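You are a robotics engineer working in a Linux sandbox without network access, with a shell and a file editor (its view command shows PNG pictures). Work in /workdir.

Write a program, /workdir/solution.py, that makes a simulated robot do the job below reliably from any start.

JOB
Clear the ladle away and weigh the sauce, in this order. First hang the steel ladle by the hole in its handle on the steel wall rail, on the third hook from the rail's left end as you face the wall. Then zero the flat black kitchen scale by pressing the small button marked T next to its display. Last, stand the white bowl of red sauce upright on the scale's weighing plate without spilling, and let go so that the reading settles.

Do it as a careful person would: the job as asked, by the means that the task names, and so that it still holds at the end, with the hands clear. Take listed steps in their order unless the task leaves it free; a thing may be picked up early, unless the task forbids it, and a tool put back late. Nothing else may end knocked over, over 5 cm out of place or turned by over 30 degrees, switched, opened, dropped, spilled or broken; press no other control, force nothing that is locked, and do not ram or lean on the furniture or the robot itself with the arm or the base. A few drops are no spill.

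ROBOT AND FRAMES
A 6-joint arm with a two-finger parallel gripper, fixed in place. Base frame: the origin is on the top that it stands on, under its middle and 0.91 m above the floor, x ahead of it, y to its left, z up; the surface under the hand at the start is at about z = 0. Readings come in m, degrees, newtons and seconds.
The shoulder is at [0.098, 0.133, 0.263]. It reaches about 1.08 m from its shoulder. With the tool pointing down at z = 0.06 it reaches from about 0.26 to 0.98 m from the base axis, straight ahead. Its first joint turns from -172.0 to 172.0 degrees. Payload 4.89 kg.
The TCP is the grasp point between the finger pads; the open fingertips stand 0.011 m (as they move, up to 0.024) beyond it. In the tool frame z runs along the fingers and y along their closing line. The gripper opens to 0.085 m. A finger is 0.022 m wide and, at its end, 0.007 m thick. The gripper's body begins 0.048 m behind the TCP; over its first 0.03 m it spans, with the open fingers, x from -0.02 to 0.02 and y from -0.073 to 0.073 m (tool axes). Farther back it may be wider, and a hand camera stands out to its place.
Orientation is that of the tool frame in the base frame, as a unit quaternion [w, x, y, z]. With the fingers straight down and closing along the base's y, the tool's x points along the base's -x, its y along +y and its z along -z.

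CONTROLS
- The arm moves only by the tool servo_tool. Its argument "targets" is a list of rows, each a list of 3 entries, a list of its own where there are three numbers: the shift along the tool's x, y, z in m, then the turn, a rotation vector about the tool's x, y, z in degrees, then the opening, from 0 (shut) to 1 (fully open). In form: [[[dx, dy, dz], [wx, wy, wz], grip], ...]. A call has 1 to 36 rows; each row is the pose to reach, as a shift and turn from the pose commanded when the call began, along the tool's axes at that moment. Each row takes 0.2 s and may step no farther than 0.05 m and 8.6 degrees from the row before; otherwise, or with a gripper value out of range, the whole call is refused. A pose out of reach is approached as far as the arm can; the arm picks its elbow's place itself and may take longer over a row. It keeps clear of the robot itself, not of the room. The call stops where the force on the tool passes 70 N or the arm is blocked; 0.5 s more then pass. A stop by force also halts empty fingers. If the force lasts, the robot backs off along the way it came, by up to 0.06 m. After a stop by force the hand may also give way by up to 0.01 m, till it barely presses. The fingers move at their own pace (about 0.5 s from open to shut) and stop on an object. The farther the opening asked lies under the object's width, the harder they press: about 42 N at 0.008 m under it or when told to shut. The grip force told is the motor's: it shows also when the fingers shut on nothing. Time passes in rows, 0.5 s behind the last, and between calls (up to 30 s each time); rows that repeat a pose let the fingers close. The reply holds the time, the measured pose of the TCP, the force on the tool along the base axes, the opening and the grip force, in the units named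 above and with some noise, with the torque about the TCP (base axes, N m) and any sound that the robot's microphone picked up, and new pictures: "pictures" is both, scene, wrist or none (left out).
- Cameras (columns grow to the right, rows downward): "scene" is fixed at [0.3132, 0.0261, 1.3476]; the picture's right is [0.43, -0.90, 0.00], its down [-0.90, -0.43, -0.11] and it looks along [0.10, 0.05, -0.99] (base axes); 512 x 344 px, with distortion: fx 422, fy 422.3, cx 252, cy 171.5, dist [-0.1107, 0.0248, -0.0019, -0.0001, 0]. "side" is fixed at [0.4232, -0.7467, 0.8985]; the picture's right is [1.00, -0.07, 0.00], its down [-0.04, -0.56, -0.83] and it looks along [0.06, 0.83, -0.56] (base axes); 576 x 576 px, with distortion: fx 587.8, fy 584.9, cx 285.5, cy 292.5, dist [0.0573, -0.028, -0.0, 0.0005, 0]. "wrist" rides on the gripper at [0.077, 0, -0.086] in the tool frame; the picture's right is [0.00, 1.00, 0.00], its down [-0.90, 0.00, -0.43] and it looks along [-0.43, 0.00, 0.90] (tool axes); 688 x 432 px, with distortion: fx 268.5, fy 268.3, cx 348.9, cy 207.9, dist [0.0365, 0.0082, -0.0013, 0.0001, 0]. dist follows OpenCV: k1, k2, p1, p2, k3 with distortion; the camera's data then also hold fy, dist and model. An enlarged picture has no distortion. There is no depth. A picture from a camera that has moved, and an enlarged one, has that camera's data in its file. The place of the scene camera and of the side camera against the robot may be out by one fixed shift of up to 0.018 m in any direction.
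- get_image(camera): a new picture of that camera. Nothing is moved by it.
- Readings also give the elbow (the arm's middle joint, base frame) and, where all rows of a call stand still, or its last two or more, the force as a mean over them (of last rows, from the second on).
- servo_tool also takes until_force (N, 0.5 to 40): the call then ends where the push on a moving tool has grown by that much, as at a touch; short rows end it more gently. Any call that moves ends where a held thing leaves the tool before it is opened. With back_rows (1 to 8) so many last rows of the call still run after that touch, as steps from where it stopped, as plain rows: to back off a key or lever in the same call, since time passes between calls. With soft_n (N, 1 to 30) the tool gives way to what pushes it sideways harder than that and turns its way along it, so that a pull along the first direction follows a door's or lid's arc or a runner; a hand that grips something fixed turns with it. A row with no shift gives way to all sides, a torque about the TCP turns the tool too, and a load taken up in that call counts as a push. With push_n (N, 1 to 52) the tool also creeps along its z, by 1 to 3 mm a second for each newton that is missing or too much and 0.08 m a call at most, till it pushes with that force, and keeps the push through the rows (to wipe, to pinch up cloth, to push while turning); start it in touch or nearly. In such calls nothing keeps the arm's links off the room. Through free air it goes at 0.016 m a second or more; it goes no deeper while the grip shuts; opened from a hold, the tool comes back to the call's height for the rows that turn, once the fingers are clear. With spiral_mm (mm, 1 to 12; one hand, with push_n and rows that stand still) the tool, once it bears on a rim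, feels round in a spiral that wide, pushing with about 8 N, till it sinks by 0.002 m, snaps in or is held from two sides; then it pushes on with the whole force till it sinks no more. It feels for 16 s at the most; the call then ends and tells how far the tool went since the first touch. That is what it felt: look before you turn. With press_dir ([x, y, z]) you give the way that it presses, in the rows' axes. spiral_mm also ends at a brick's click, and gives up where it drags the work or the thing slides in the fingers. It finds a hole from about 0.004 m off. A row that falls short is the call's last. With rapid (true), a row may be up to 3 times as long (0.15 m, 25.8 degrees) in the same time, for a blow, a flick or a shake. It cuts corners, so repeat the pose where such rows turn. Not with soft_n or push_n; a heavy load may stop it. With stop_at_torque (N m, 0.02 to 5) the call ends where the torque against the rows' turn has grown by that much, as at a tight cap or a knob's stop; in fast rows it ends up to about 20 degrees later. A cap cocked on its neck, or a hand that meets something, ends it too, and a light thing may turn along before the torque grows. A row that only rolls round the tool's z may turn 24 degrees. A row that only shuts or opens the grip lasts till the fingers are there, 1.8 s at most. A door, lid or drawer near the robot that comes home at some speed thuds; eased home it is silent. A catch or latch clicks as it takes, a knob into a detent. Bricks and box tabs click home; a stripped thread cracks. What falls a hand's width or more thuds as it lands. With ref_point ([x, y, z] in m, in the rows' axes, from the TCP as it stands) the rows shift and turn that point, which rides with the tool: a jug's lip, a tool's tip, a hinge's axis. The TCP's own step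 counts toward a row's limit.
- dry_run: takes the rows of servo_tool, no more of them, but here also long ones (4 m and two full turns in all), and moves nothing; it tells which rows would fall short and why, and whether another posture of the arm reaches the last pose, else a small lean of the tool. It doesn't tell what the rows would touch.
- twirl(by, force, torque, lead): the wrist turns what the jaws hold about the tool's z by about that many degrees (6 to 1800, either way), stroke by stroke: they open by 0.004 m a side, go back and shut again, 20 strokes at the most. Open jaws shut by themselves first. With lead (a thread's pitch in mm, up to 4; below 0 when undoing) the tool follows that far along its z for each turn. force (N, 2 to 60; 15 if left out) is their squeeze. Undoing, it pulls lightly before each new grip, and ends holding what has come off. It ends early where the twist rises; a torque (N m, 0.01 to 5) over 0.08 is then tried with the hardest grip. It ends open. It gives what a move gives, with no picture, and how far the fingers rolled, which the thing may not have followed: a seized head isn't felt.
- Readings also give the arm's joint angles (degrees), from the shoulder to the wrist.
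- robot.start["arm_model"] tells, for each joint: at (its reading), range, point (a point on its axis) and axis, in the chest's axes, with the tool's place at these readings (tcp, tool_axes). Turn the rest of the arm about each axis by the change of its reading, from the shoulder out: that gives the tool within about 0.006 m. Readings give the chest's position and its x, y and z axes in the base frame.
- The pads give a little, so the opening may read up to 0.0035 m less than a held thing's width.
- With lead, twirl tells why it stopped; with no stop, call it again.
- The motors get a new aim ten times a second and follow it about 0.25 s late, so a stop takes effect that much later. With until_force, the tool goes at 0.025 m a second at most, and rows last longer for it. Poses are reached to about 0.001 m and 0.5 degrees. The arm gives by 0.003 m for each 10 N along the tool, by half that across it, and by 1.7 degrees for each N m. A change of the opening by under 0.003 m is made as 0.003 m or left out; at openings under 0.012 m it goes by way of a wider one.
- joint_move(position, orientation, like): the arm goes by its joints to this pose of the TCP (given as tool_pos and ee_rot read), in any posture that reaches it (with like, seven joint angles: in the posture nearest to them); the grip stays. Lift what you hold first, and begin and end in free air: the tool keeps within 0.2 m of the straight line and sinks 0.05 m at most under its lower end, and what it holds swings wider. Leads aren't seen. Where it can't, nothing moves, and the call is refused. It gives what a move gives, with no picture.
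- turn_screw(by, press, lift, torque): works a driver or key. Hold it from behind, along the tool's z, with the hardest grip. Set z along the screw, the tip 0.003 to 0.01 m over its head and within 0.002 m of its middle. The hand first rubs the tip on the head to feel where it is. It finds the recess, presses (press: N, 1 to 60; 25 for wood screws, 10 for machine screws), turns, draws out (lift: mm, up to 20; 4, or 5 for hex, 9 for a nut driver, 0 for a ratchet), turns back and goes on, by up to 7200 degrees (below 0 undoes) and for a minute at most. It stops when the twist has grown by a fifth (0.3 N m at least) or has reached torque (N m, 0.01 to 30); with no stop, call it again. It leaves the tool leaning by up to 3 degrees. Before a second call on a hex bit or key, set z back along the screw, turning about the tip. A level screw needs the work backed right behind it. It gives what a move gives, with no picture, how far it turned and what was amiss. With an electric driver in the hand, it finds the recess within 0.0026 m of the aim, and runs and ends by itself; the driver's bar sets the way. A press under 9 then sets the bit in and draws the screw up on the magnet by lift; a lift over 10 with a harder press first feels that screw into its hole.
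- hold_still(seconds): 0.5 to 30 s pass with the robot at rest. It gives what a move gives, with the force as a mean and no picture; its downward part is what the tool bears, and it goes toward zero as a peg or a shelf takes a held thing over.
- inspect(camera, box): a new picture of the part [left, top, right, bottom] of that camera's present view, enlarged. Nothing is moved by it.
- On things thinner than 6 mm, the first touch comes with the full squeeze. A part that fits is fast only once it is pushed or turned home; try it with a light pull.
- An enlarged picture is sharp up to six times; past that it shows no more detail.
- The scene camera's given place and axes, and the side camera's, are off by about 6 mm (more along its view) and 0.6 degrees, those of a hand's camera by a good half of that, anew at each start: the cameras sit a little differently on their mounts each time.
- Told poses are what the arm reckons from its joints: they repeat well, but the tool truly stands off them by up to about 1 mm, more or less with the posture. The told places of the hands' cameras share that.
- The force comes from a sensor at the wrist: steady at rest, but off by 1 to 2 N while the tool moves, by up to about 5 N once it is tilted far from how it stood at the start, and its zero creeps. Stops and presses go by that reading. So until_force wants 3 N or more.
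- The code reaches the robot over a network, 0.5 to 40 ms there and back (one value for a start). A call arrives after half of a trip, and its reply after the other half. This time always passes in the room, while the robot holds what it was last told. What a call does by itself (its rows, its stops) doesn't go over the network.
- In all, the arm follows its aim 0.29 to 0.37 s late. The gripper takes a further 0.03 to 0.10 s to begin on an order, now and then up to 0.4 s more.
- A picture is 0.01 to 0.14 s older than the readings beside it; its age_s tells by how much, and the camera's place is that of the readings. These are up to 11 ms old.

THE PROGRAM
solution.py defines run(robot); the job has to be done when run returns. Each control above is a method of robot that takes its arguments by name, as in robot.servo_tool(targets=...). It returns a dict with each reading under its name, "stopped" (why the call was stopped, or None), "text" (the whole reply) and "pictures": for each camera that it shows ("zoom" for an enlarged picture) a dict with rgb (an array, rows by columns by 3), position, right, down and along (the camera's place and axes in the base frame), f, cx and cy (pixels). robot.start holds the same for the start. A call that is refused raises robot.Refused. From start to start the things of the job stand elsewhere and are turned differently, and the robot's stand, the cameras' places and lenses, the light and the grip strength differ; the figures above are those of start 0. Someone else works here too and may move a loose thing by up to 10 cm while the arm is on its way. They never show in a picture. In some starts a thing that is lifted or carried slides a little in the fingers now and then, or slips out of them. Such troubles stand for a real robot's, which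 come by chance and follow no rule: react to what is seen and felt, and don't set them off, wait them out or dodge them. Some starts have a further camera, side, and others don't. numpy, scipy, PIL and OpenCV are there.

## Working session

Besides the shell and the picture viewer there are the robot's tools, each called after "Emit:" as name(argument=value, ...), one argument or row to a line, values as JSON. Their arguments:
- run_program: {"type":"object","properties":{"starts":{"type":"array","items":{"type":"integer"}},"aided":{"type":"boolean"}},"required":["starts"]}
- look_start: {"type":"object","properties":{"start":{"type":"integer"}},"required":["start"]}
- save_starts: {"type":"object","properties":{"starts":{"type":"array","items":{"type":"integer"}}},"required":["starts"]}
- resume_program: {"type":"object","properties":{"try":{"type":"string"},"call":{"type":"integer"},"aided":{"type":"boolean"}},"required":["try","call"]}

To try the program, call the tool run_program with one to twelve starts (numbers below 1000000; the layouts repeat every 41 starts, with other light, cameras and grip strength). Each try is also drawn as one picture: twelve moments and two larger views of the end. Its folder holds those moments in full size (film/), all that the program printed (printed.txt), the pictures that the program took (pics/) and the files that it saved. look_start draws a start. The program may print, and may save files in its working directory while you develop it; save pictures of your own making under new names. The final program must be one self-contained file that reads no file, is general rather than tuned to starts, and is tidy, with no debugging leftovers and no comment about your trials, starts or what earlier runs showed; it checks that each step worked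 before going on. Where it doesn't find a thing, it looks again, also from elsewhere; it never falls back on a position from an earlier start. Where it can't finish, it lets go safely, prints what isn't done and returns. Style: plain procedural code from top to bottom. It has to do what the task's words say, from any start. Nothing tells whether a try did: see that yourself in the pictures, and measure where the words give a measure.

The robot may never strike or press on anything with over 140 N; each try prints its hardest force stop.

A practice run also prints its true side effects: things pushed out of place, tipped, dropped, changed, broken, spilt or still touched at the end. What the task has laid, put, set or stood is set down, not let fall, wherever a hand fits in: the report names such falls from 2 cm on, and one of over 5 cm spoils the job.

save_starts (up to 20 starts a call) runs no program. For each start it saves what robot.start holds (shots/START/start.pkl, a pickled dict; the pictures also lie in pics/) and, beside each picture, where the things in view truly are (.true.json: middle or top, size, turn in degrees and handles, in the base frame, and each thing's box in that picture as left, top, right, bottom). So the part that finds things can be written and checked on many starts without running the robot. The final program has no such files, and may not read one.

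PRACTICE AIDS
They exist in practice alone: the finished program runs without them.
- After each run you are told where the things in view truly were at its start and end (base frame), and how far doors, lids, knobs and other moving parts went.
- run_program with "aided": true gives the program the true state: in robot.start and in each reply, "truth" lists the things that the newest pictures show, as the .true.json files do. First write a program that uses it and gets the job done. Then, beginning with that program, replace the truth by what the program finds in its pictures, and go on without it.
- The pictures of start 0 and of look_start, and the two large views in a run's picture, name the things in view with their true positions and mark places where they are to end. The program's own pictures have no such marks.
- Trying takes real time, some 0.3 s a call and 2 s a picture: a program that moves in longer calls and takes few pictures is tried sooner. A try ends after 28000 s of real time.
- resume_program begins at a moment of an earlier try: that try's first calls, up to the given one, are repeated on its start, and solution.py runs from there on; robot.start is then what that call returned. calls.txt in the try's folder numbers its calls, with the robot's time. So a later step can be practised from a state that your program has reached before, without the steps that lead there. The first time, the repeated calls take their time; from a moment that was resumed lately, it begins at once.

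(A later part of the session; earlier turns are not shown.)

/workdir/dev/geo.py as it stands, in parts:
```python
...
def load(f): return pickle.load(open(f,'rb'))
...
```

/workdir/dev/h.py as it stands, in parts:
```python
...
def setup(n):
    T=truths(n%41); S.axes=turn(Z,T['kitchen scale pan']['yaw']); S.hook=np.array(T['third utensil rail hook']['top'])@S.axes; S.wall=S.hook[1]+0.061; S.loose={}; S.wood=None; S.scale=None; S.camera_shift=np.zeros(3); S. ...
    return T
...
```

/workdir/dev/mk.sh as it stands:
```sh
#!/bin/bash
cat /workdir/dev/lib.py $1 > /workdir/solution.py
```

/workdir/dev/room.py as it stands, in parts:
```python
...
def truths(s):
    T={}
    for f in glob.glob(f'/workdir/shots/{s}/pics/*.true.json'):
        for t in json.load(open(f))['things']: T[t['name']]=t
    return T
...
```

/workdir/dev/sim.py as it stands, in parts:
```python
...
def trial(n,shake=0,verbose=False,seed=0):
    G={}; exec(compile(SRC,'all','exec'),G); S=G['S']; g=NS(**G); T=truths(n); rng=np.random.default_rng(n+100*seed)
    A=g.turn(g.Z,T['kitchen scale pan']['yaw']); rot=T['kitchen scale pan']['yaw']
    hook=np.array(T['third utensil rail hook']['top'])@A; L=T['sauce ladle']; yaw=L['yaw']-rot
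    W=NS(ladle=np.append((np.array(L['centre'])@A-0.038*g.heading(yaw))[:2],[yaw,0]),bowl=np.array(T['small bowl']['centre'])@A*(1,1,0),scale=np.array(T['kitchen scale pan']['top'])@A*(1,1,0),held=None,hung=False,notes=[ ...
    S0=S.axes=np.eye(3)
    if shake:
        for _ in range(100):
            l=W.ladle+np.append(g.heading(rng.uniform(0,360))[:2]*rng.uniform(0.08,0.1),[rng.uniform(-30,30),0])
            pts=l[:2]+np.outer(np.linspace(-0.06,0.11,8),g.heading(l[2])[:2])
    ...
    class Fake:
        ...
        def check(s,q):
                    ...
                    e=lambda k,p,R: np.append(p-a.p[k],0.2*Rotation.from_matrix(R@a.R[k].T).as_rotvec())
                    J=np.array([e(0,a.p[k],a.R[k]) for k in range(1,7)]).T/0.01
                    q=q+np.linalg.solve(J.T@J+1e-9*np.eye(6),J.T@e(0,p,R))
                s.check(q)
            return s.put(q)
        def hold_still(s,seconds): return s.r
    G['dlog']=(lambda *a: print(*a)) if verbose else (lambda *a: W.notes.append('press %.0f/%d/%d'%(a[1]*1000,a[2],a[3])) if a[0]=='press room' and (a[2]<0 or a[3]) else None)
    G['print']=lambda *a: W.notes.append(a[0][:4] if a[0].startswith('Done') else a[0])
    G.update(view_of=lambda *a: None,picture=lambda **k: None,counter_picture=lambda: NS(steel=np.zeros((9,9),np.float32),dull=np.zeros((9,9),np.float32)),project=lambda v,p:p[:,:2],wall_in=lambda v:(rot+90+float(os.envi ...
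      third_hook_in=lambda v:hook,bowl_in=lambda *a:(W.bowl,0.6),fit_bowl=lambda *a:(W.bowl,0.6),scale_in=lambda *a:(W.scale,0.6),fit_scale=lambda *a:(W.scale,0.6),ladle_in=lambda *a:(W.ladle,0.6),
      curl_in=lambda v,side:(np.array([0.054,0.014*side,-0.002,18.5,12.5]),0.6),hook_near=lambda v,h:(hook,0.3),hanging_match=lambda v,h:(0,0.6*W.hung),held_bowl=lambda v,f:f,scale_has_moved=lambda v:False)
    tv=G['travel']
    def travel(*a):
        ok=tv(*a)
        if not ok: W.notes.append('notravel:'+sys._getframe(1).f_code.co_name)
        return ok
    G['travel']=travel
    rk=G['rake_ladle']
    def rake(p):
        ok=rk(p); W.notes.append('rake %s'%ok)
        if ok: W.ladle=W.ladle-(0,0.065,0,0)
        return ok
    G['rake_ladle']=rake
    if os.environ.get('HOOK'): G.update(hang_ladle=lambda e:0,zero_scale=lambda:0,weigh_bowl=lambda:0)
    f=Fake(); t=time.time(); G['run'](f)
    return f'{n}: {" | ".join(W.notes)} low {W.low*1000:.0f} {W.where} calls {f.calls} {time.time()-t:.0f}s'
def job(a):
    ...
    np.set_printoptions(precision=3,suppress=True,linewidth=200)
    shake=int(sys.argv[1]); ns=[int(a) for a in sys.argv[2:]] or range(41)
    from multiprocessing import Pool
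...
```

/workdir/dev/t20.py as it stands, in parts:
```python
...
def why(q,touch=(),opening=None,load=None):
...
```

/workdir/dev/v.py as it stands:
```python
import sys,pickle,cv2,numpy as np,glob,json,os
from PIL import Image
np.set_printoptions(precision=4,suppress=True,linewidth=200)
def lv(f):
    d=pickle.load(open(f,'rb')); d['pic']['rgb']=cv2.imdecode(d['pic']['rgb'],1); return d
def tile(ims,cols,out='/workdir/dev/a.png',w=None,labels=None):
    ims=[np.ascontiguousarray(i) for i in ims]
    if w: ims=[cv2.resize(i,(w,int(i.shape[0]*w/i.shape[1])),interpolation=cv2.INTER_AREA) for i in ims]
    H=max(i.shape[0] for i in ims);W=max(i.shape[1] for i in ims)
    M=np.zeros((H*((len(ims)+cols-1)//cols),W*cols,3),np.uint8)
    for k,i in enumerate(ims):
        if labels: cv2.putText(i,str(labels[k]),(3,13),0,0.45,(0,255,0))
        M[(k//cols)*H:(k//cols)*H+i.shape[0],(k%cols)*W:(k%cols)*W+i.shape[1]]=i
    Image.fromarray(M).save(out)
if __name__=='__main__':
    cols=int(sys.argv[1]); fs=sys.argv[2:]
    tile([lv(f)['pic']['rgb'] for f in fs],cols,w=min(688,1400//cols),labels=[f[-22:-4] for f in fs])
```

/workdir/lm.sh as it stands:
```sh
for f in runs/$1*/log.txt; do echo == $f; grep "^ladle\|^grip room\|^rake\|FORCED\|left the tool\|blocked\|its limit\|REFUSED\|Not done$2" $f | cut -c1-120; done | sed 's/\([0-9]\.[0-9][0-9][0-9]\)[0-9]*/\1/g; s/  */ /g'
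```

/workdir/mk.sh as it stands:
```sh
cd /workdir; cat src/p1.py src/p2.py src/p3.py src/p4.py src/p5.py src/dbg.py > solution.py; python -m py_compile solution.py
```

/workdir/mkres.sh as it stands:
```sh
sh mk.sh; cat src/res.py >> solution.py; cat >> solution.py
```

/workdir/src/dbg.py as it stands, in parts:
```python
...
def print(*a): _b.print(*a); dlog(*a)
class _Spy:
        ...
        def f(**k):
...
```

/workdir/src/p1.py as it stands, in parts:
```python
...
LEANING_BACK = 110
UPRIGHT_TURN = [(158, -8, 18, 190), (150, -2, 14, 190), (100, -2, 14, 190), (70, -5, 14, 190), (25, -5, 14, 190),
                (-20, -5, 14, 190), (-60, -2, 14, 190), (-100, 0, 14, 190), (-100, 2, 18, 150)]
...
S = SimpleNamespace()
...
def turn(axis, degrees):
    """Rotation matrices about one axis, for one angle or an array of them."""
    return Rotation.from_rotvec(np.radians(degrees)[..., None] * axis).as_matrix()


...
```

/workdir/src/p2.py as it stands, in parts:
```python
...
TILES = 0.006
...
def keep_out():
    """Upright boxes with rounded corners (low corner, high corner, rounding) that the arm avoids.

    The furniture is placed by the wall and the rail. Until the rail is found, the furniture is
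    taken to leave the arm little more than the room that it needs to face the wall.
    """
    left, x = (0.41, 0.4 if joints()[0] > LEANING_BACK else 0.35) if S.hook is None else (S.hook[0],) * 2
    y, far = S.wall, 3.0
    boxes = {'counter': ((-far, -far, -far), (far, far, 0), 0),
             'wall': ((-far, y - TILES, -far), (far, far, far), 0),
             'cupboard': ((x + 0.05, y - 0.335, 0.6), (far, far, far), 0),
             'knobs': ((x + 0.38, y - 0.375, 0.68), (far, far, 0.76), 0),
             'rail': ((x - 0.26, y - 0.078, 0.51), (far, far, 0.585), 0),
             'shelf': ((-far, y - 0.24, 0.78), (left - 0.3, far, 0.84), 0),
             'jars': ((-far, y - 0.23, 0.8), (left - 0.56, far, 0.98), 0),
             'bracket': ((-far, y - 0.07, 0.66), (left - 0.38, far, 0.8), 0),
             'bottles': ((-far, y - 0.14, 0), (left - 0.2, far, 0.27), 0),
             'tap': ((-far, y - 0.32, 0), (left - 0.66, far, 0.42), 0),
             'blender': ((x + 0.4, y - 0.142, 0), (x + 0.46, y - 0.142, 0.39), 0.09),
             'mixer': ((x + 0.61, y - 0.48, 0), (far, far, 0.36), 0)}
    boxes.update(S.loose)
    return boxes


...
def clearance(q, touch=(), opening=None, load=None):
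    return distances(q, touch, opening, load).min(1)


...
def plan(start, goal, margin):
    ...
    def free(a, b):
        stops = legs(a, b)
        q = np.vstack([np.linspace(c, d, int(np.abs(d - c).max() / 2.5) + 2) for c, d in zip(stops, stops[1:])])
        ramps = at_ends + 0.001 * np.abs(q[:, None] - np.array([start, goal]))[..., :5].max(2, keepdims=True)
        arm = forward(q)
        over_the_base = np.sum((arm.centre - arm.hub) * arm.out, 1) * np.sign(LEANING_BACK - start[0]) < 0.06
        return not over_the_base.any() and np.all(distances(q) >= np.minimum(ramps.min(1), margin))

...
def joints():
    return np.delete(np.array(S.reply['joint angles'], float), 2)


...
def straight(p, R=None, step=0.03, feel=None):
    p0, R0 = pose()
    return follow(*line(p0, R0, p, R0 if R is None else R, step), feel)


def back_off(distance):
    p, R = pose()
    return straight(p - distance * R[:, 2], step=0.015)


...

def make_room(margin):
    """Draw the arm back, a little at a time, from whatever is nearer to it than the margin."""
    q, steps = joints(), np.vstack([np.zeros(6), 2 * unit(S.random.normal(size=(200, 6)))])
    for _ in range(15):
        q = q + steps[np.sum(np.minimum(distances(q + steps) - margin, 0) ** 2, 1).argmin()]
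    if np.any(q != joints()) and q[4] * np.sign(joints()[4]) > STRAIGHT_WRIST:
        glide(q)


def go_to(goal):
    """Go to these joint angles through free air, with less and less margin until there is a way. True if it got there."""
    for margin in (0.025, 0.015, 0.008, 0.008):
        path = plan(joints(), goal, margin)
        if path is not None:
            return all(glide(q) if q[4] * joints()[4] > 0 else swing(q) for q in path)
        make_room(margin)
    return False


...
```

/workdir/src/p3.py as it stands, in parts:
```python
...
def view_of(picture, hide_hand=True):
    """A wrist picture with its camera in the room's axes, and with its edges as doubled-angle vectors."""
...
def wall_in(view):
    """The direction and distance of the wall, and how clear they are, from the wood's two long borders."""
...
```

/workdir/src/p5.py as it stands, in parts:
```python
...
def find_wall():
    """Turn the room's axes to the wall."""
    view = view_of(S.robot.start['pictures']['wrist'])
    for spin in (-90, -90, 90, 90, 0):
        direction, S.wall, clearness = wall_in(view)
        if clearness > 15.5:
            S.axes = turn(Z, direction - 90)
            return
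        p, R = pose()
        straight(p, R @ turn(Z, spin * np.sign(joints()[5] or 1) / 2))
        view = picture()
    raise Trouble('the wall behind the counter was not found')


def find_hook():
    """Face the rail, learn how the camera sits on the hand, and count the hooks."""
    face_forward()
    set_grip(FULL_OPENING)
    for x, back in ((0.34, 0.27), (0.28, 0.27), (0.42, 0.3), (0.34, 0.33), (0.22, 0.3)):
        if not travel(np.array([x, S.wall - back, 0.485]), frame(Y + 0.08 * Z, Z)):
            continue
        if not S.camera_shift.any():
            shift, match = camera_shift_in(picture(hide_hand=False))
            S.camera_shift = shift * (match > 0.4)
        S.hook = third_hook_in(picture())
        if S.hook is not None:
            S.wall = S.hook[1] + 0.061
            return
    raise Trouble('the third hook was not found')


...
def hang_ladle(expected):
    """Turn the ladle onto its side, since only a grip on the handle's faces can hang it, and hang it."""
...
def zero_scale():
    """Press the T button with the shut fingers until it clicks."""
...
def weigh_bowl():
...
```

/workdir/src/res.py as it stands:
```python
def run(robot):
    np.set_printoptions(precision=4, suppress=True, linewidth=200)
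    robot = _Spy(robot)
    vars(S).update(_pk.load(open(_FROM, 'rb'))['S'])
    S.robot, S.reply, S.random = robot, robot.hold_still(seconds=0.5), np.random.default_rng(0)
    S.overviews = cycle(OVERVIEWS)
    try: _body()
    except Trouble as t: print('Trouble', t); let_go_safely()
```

```bash
cd /workdir; python - <<'E'
s=open('src/p2.py').read()
a=s.index('def make_room'); b=s.index('def go_to')
s=s[:a]+s[b:]
s=s.replace("        make_room(margin)\n","")
s=s.replace('''    The furniture is placed by the wall and the rail. Until the rail is found, the furniture is
    taken to leave the arm little more than the room that it needs to face the wall.
    """
    left, x = (0.41, 0.4 if joints()[0] > LEANING_BACK else 0.35) if S.hook is None else (S.hook[0],) * 2
''','''    The furniture is placed by the wall and the third hook. Until that is found, each piece is
    taken to come as near as the hook's possible places allow.
    """
    x, left = S.hook_range if S.hook is None else (S.hook[0],) * 2
''')
open('src/p2.py','w').write(s)
s=open('src/p5.py').read()
s=s.replace('''        direction, S.wall, clearness = wall_in(view)
        if clearness > 15.5:
            S.axes = turn(Z, direction - 90)
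''','''        direction, distance, clearness = wall_in(view)
        if clearness > 15.5:
            S.axes, S.wall = turn(Z, direction - 90), distance + TILES
''')
s=s.replace('''def find_hook():
    """Face the rail, learn how the camera sits on the hand, and count the hooks."""
''','''def narrow_hook_range():
    """Rule out the places along the wall for the hook that would put the furniture where the arm now is."""
    places, rooms = np.linspace(0.4 if joints()[0] > LEANING_BACK else 0.35, 0.41, 7), []
    for x in places:
        S.hook_range = x, x
        rooms.append(clearance(joints())[0])
    S.hook_range = places[np.array(rooms) > min(max(rooms), -0.01) - 0.005][[0, -1]]


def find_hook():
    """Face the rail, learn how the camera sits on the hand, and count the hooks."""
    narrow_hook_range()
''')
open('src/p5.py','w').write(s)
s=open('dev/sim.py').read()
s=s.replace("T=truths(n);","T=truths(n%41);")
s=s.replace("    G.update(view_of=lambda *a: None,","""    st=load(f'/workdir/shots/{n}/start.pkl'); S.reply=st; S.axes=np.eye(3); S.camera_shift=np.zeros(3); wd=g.wall_in(g.view_of(st['pictures']['wrist']))
    G.update(view_of=lambda *a: None,""")
s=s.replace("(rot+90+float(os.environ.get('DA',0)),hook[1]+0.061+float(os.environ.get('DW',0)),20)","(wd[0]+float(os.environ.get('DA',0)),wd[1]+float(os.environ.get('DW',0)),20)")
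s=s.replace("or range(41)","or (sorted(int(x) for x in os.listdir('/workdir/shots')) if os.environ.get('HOOK') else range(41))")
s=s.replace("    f=Fake(); t=time.time(); G['run'](f)","    f=Fake(); S.axes=A; S.reply=f.r; S.hook=hook; S.wall=hook[1]+0.061; S.loose={}; f.check(g.joints()); low0=W.low; W.low=1; t=time.time(); G['run'](f)")
s=s.replace("{W.where} calls","{W.where} (start {low0*1000:.0f}) calls")
open('dev/sim.py','w').write(s)
E
cd dev; time HOOK=1 OMP_NUM_THREADS=1 python sim.py 0 | cut -c1-200 | grep -v "^[0-9]*: Done low [1-9][0-9] .* [0-9]s"
```

```text
0: Done low 9 cupboard/hand find_hook<run (start -6) calls 3 1s
9: Done low -4 cupboard/hand find_hook<run (start -9) calls 6 2s
22: Done low -4 cupboard/hand find_hook<run (start -6) calls 5 2s
26: Done low 4 cupboard/hand find_hook<run (start 2) calls 6 5s
31: Done low -11 cupboard/hand find_hook<run (start -14) calls 4 2s
33: Done low 9 stand/elbow face_forward<find_hook (start 7) calls 14 8s
36: Done low 9 cupboard/hand find_hook<run (start 3) calls 5 2s
104: Done low 9 cupboard/wrist find_hook<run (start -9) calls 3 1s
108: Done low -1 cupboard/hand find_hook<run (start -2) calls 5 5s
110: Done low -2 cupboard/hand find_hook<run (start -9) calls 4 0s
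115: Done low 9 stand/elbow face_forward<find_hook (start 7) calls 15 4s
132: Done low 8 cupboard/hand find_hook<run (start -1) calls 4 1s
137: Done low 7 bracket/elbow find_hook<run (start 4) calls 4 16s
149: Done low -15 bracket/elbow find_hook<run (start -17) calls 6 2s
154: Done low -8 cupboard/hand find_hook<run (start -14) calls 4 1s
156: Done low 9 stand/elbow face_forward<find_hook (start 7) calls 14 4s
real	1m16.780s
user	2m25.894s
sys	0m1.:00s
```

```bash
cd /workdir; sed -i 's/ramps = at_ends + 0.001 \* np.abs/ramps = at_ends + margin \/ 25 * np.abs/' src/p2.py; cd dev; for e in "DW=-0.01 DA=1" "DW=-0.01 DA=-1" "DW=0.008"; do echo $e; env $e HOOK=1 OMP_NUM_THREADS=1 python sim.py 0 0 9 22 26 29 31 33 104 106 108 110 115 137 149 150 154 156 | cut -c1-170 | grep -v "^[0-9]*: Done low [1-9][0-9]* .* [0-9]s"; done
```

```text
DW=-0.01 DA=1
9: Done low -5 cupboard/hand find_hook<run (start -9) calls 5 2s
22: Done low -5 cupboard/hand find_hook<run (start -6) calls 5 2s
31: Done low -15 cupboard/hand find_hook<run (start -14) calls 5 1s
104: Done low -3 cupboard/hand find_hook<run (start -9) calls 6 2s
110: Done low -3 cupboard/hand find_hook<run (start -9) calls 4 0s
137: Done low -5 bracket/elbow find_hook<run (start 4) calls 3 5s
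149: Done low -21 bracket/elbow find_hook<run (start -17) calls 5 8s
154: Done low -12 cupboard/hand find_hook<run (start -14) calls 4 1s
DW=-0.01 DA=-1
9: Done low -3 cupboard/hand find_hook<run (start -9) calls 5 2s
22: Done low -4 cupboard/hand find_hook<run (start -6) calls 5 2s
33: notravel:find_hook | notravel:find_hook | notravel:find_hook | notravel:find_hook | notravel:find_hook | Not done: hanging the ladle, zeroing the scale, weighing the 
104: Done low -2 cupboard/hand find_hook<run (start -9) calls 7 2s
110: Done low -4 cupboard/hand find_hook<run (start -9) calls 3 0s
115: notravel:find_hook | notravel:find_hook | notravel:find_hook | notravel:find_hook | notravel:find_hook | Not done: hanging the ladle, zeroing the scale, weighing the
137: Done low -5 cupboard/hand find_hook<run (start 4) calls 5 2s
149: Done low -16 bracket/elbow find_hook<run (start -17) calls 4 6s
DW=0.008
31: Done low -11 cupboard/hand find_hook<run (start -14) calls 4 1s
108: Done low -0 cupboard/hand find_hook<run (start -2) calls 5 2s
149: Done low -8 bracket/elbow find_hook<run (start -17) calls 5 1s
154: Done low -8 cupboard/hand find_hook<run (start -14) calls 5 1s
```

```bash
cd /workdir/dev; DW=-0.01 DA=-1 V=2 HOOK=1 OMP_NUM_THREADS=1 python sim.py 0 33 | cut -c1-120 | tail -14; cat > t49.py <<'E'
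from t20 import *
st=pickle.load(open('/workdir/shots/33/start.pkl','rb')); setup(33); S.reply=st; w=S.wall; S.hook=None; S.hook_range=(0.4,0.41)
for dw,da in ((0,0),(-0.01,-1),(-0.01,1)):
    S.wall=w+dw; S.axes=turn(Z,da)
    steps=[np.array([*a,90,165.]) for a in UPRIGHT_TURN]
    print(dw,da,[why(np.linspace(a,b,20)) for a,b in zip(steps,steps[1:])])
E
python t49.py
```

```text
33: notravel:find_hook | notravel:find_hook | notravel:find_hook | notravel:find_hook | notravel:find_hook | Not done: h
0 0 ['-0.010 stand/elbow', '-0.034 stand/elbow', '0.027 stand/elbow', '0.028 shelf/elbow', '0.028 shelf/elbow', '0.027 shelf/elbow', '0.042 shelf/elbow', '0.050 stand/upper arm']
-0.01 -1 ['-0.010 stand/elbow', '-0.034 stand/elbow', '0.027 stand/elbow', '0.028 shelf/elbow', '0.028 shelf/elbow', '0.027 shelf/elbow', '0.038 shelf/elbow', '0.050 stand/upper arm']
-0.01 1 ['-0.010 stand/elbow', '-0.034 stand/elbow', '0.027 stand/elbow', '0.028 shelf/elbow', '0.028 shelf/elbow', '0.027 shelf/elbow', '0.040 shelf/elbow', '0.050 stand/upper arm']
```

```bash
cd /workdir; sed -i 's/for margin in (0.025, 0.015, 0.008, 0.008):/for margin in (0.025, 0.015, 0.008, 0.008, 0.002):/' src/p2.py; cd dev; for e in "DW=-0.01 DA=-1" "DW=-0.015 DA=-1" "DW=-0.005 DA=-1"; do env $e HOOK=1 OMP_NUM_THREADS=1 python sim.py 0 33 115 156 | cut -c1-110; done
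```

```text
33: Done low -5 rail/forearm face_forward<find_hook (start 7) calls 15 10s
115: Done low -2 rail/forearm face_forward<find_hook (start 7) calls 15 10s
156: Done low 2 rail/forearm face_forward<find_hook (start 7) calls 16 5s
33: notravel:find_hook | notravel:find_hook | notravel:find_hook | notravel:find_hook | notravel:find_hook | N
115: notravel:find_hook | notravel:find_hook | notravel:find_hook | notravel:find_hook | notravel:find_hook | 
156: Done low -2 rail/forearm face_forward<find_hook (start 7) calls 15 10s
33: Done low -0 rail/forearm face_forward<find_hook (start 7) calls 16 5s
115: Done low 2 rail/forearm face_forward<find_hook (start 7) calls 16 6s
156: Done low 8 rail/forearm face_forward<find_hook (start 7) calls 15 6s
```

```bash
cd /workdir; python - <<'E'
s=open('src/p5.py').read()
s=s.replace("straight(p, R @ turn(Z, spin * np.sign(joints()[5] or 1) / 2))","straight(p, R @ turn(Z, spin * np.sign(joints()[5] or 1)), feel=5)").replace("for spin in (-90, -90, 90, 90, 0):","for spin in (-45, -45, 45, 45, 0):")
open('src/p5.py','w').write(s)
E
sh mkres.sh <<'E'
_FROM = '/workdir/runs/028_start25/v04.pkl'
def _body():
    S.grip = 0.5
    back_off(0.07)
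    hang_ladle(np.array([0.149, 0.3065, 8.7, 36]))
    zero_scale()
    weigh_bowl()
E
```

```text
(no output)
```

Emit:
resume_program(
  try="028_start25",
  call=14,
  aided=true,
)

```text
start 25: the program ran to its end; ended at 319 s after 139 calls; force stops 0; side effects: none; picture: runs/036_start25/film.png
truly, at the start (base frame, m): sauce ladle middle [0.253, 0.233, 0.03], turned 0.0 degrees; third utensil rail hook top [0.35, 0.289, 0.515], turned 0.0 degrees; kitchen scale tare button middle [0.723, -0.186, 0.019], slid to -0.0 (shut 0.0, open 0.002); small bowl middle [0.317, -0.181, 0.034], turned 0.0 degrees; kitchen scale pan top [0.668, -0.082, 0.018], turned 0.0 degrees; blender lid middle [0.75, 0.208, 0.362], turned 0.0 degrees
truly, at the end (base frame, m): sauce ladle middle [0.359, 0.294, 0.42], turned 140.0 degrees; third utensil rail hook top [0.35, 0.289, 0.515], turned 0.0 degrees; kitchen scale tare button middle [0.723, -0.186, 0.019], slid to -0.0 (shut 0.0, open 0.002); small bowl middle [0.659, -0.072, 0.052], turned 46.0 degrees; kitchen scale pan top [0.668, -0.082, 0.018], turned 0.0 degrees; kitchen scale middle [0.668, -0.1, 0.009], turned 0.0 degrees; blender speed dial middle [0.75, 0.115, 0.085], turned to 0.0 degrees (shut 0.0, open 120.0); blender jug middle [0.775, 0.208, 0.253], turned 0.0 degrees; blender drive middle [0.75, 0.208, 0.147], turned to -0.0 degrees (shut 0.0, open 180.0); blender lid middle [0.75, 0.208, 0.362], turned 0.0 degrees; blender middle [0.75, 0.208, 0.075], turned 0.0 degrees; stand mixer beater middle [1.06, -0.002, 0.131], turned to 0.0 degrees (shut 0.0, open 180.0); kitchen unit cupboard drawer middle [0.887, -0.025, -0.132], slid to 0.0 (shut 0.0, open 0.475); mixer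 bowl middle [1.078, -0.002, 0.116], turned 0.0 degrees; stand mixer head middle [1.06, 0.079, 0.286], turned to 0.0 degrees (shut 0.0, open 50.0)
truly, parts that move: kitchen scale tare button slides from 0 (shut) to 2 (open) mm: -0 at the start, -0 to 1.7 on the way, -0 at the end; top kitchen unit drawer slides from 0 (shut) to 475 (open) mm: 0 at the start, 0 to 0 on the way, 0 at the end; spray bottle trigger turns from 0 (shut) to 20 (open) degrees: -0 at the start, -0 to -0 on the way, -0 at the end; second kitchen unit drawer slides from 0 (shut) to 475 (open) mm: 0 at the start, 0 to 0 on the way, 0 at the end; blender drive turns from 0 (shut) to 180 (open) degrees: -0 at the start, -0 to -0 on the way, -0 at the end; blender speed dial turns from 0 (shut) to 120 (open) degrees: 0 at the start, 0 to 0 on the way, 0 at the end; kitchen unit cupboard drawer slides from 0 (shut) to 475 (open) mm: 0 at the start, 0 to 0 on the way, 0 at the end; stand mixer beater turns from 0 (shut) to 180 (open) degrees: 0 at the start, 0 to 0 on the way, 0 at the end
```

```bash
cd /workdir; sh mk.sh; sh lm.sh 033 | cut -c1-70 | tail -40
```

```text
== runs/033*/log.txtgrep: runs/033*/log.txt: No such file or directory
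```

```bash
cd /workdir; sh lm.sh 036 | cut -c1-70 | tail -22; sed -n '/^bowl /,$p' runs/036_start25/log.txt | grep -v "pic " | cut -c1-175; cd dev; python v.py 2 $(ls ../runs/036_start25/v*.pkl | tail -4)
```

```text
== runs/036_start25/log.txt
ladle [ 0.148 0.306 8.659 34.209] 0.613
grip room False -0.025 1 57
rake 0.010 1 3 50 35 180 [0.049 0.043 0.035 0.028]
ladle [ 0.15 0.236 10.325 40.656] 0.631
ladle [ 0.150 0.236 10.689 38.380] 0.612
grip room False 0.011 1 29
ladle far [ 0.152 0.242 3.358 58.367] 0.598
ladle [ 0.149 0.238 4.794 58.301] 0.585
grip room False 0.023 1 29
ladle [ 0.349 0.145 -99.609 51.020] 0.558
grip room True 0.028 1 0
 servo t=155 [0.427 0.167 0.156] [ 5 0 0 142 151 89 76] w 0.0 F [0.4, 
ladle [ 0.726 0.065 167.706 86.491] 0.336
ladle far [ 0.567 0.208 -64.527 -54.760] 0.355
ladle [ 0.564 0.203 -69.668 -89.281] 0.491
grip room True 0.010 1 3
 servo t=184 [0.564 0.205 0.078] [ 10 28 0 117 146 95 80] w 0.0 F [0.5
ladle [ 0.565 0.212 -63.003 -88.220] 0.493
grip room True 0.007 1 3
bowl [ 0.317  -0.1805  0.    ] [ 0.6683 -0.0817 -0.8406]
route [73.4308 42.9282  0.478  -0.0002] 0.0282381083298056 1
  servo t=283 [ 0.673 -0.107  0.214] [-22  24   0  97 120  90  69] w 0.0341 F [-0.3, -0.7, 0.7]  
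  servo t=286 [ 0.343 -0.094  0.131] [-31  -5   0 153 152 106 -15] w 0.0341 F [1.4, -1.5, 0.9]  
bowl again [ 0.0001 -0.0018  0.    ] 0.6255201051414314
  servo t=290 [ 0.338 -0.112  0.066] [-35  15   0 156 177 106 -19] w 0.0341 F [1.3, -0.6, 0.8]  
  servo t=291 [ 0.338 -0.112  0.065] [-35  15   0 156 176 106 -19] w 0.0116 F [1.1, -0.5, 1.2]  
  servo t=293 [ 0.338 -0.112  0.08 ] [-35  10   0 156 171 106 -19] w 0.0112 F [0.9, -0.8, -3.7]  
  servo t=301 [ 0.627 -0.019  0.095] [-10  29   0 117 156 104 -36] w 0.0104 F [0.7, -1.1, -4.2]  
  servo t=302 [ 0.636 -0.018  0.097] [ -9  29   0 116 156 104 -37] w 0.0104 F [0.8, -0.4, -4.3]  
  hold_ t=303 [ 0.636 -0.017  0.097] [ -9  29   0 116 156 104 -37] w 0.0104 F [0.9, -0.7, -4.1]  
held bowl [-0.0041 -0.0119  0.0126] 0.4209640892586992 [0.3332]
scale under bowl [ 0.0002 -0.0009  0.3638] 0.19538282556222544
  servo t=305 [ 0.626 -0.006  0.106] [ -8  27   0 117 155 104 -36] w 0.0104 F [1.1, -0.7, -4.3]  
  hold_ t=306 [ 0.627 -0.006  0.106] [ -8  27   0 117 155 104 -36] w 0.0104 F [1.2, -0.4, -4.1]  
  servo t=308 [ 0.626 -0.006  0.087] [ -8  30   0 118 158 104 -36] w 0.0104 F [1.2, -0.1, -4.3] stopped in row 7: the force on the tool changed by as much as was asked; the co
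  servo t=309 [ 0.626 -0.006  0.087] [ -8  30   0 118 158 104 -36] w 0.0133 F [1.1, -0.4, 0.1]  
  servo t=310 [ 0.626 -0.006  0.087] [ -8  30   0 118 158 104 -36] w 0.0341 F [1.3, -0.4, 0.1]  
  servo t=313 [0.614 0.018 0.173] [ -6  19   0 116 145 104 -33] w 0.0341 F [0.9, -0.7, -0.2]  
  servo t=314 [0.614 0.018 0.173] [ -6  19   0 116 145 104 -33] w 0.0848 F [0.9, -1.0, -0.2]  
  servo t=319 [ 0.662 -0.066  0.222] [-19  21   0  99 120  90  71] w 0.0848 F [0.3, -0.6, 0.2]  
scale under bowl [-0.0006  0.0001  0.0433] 0.47442807950412397
bowl [ 0.6602 -0.0721  0.018 ] [ 0.6683 -0.0817 -0.8406]
```

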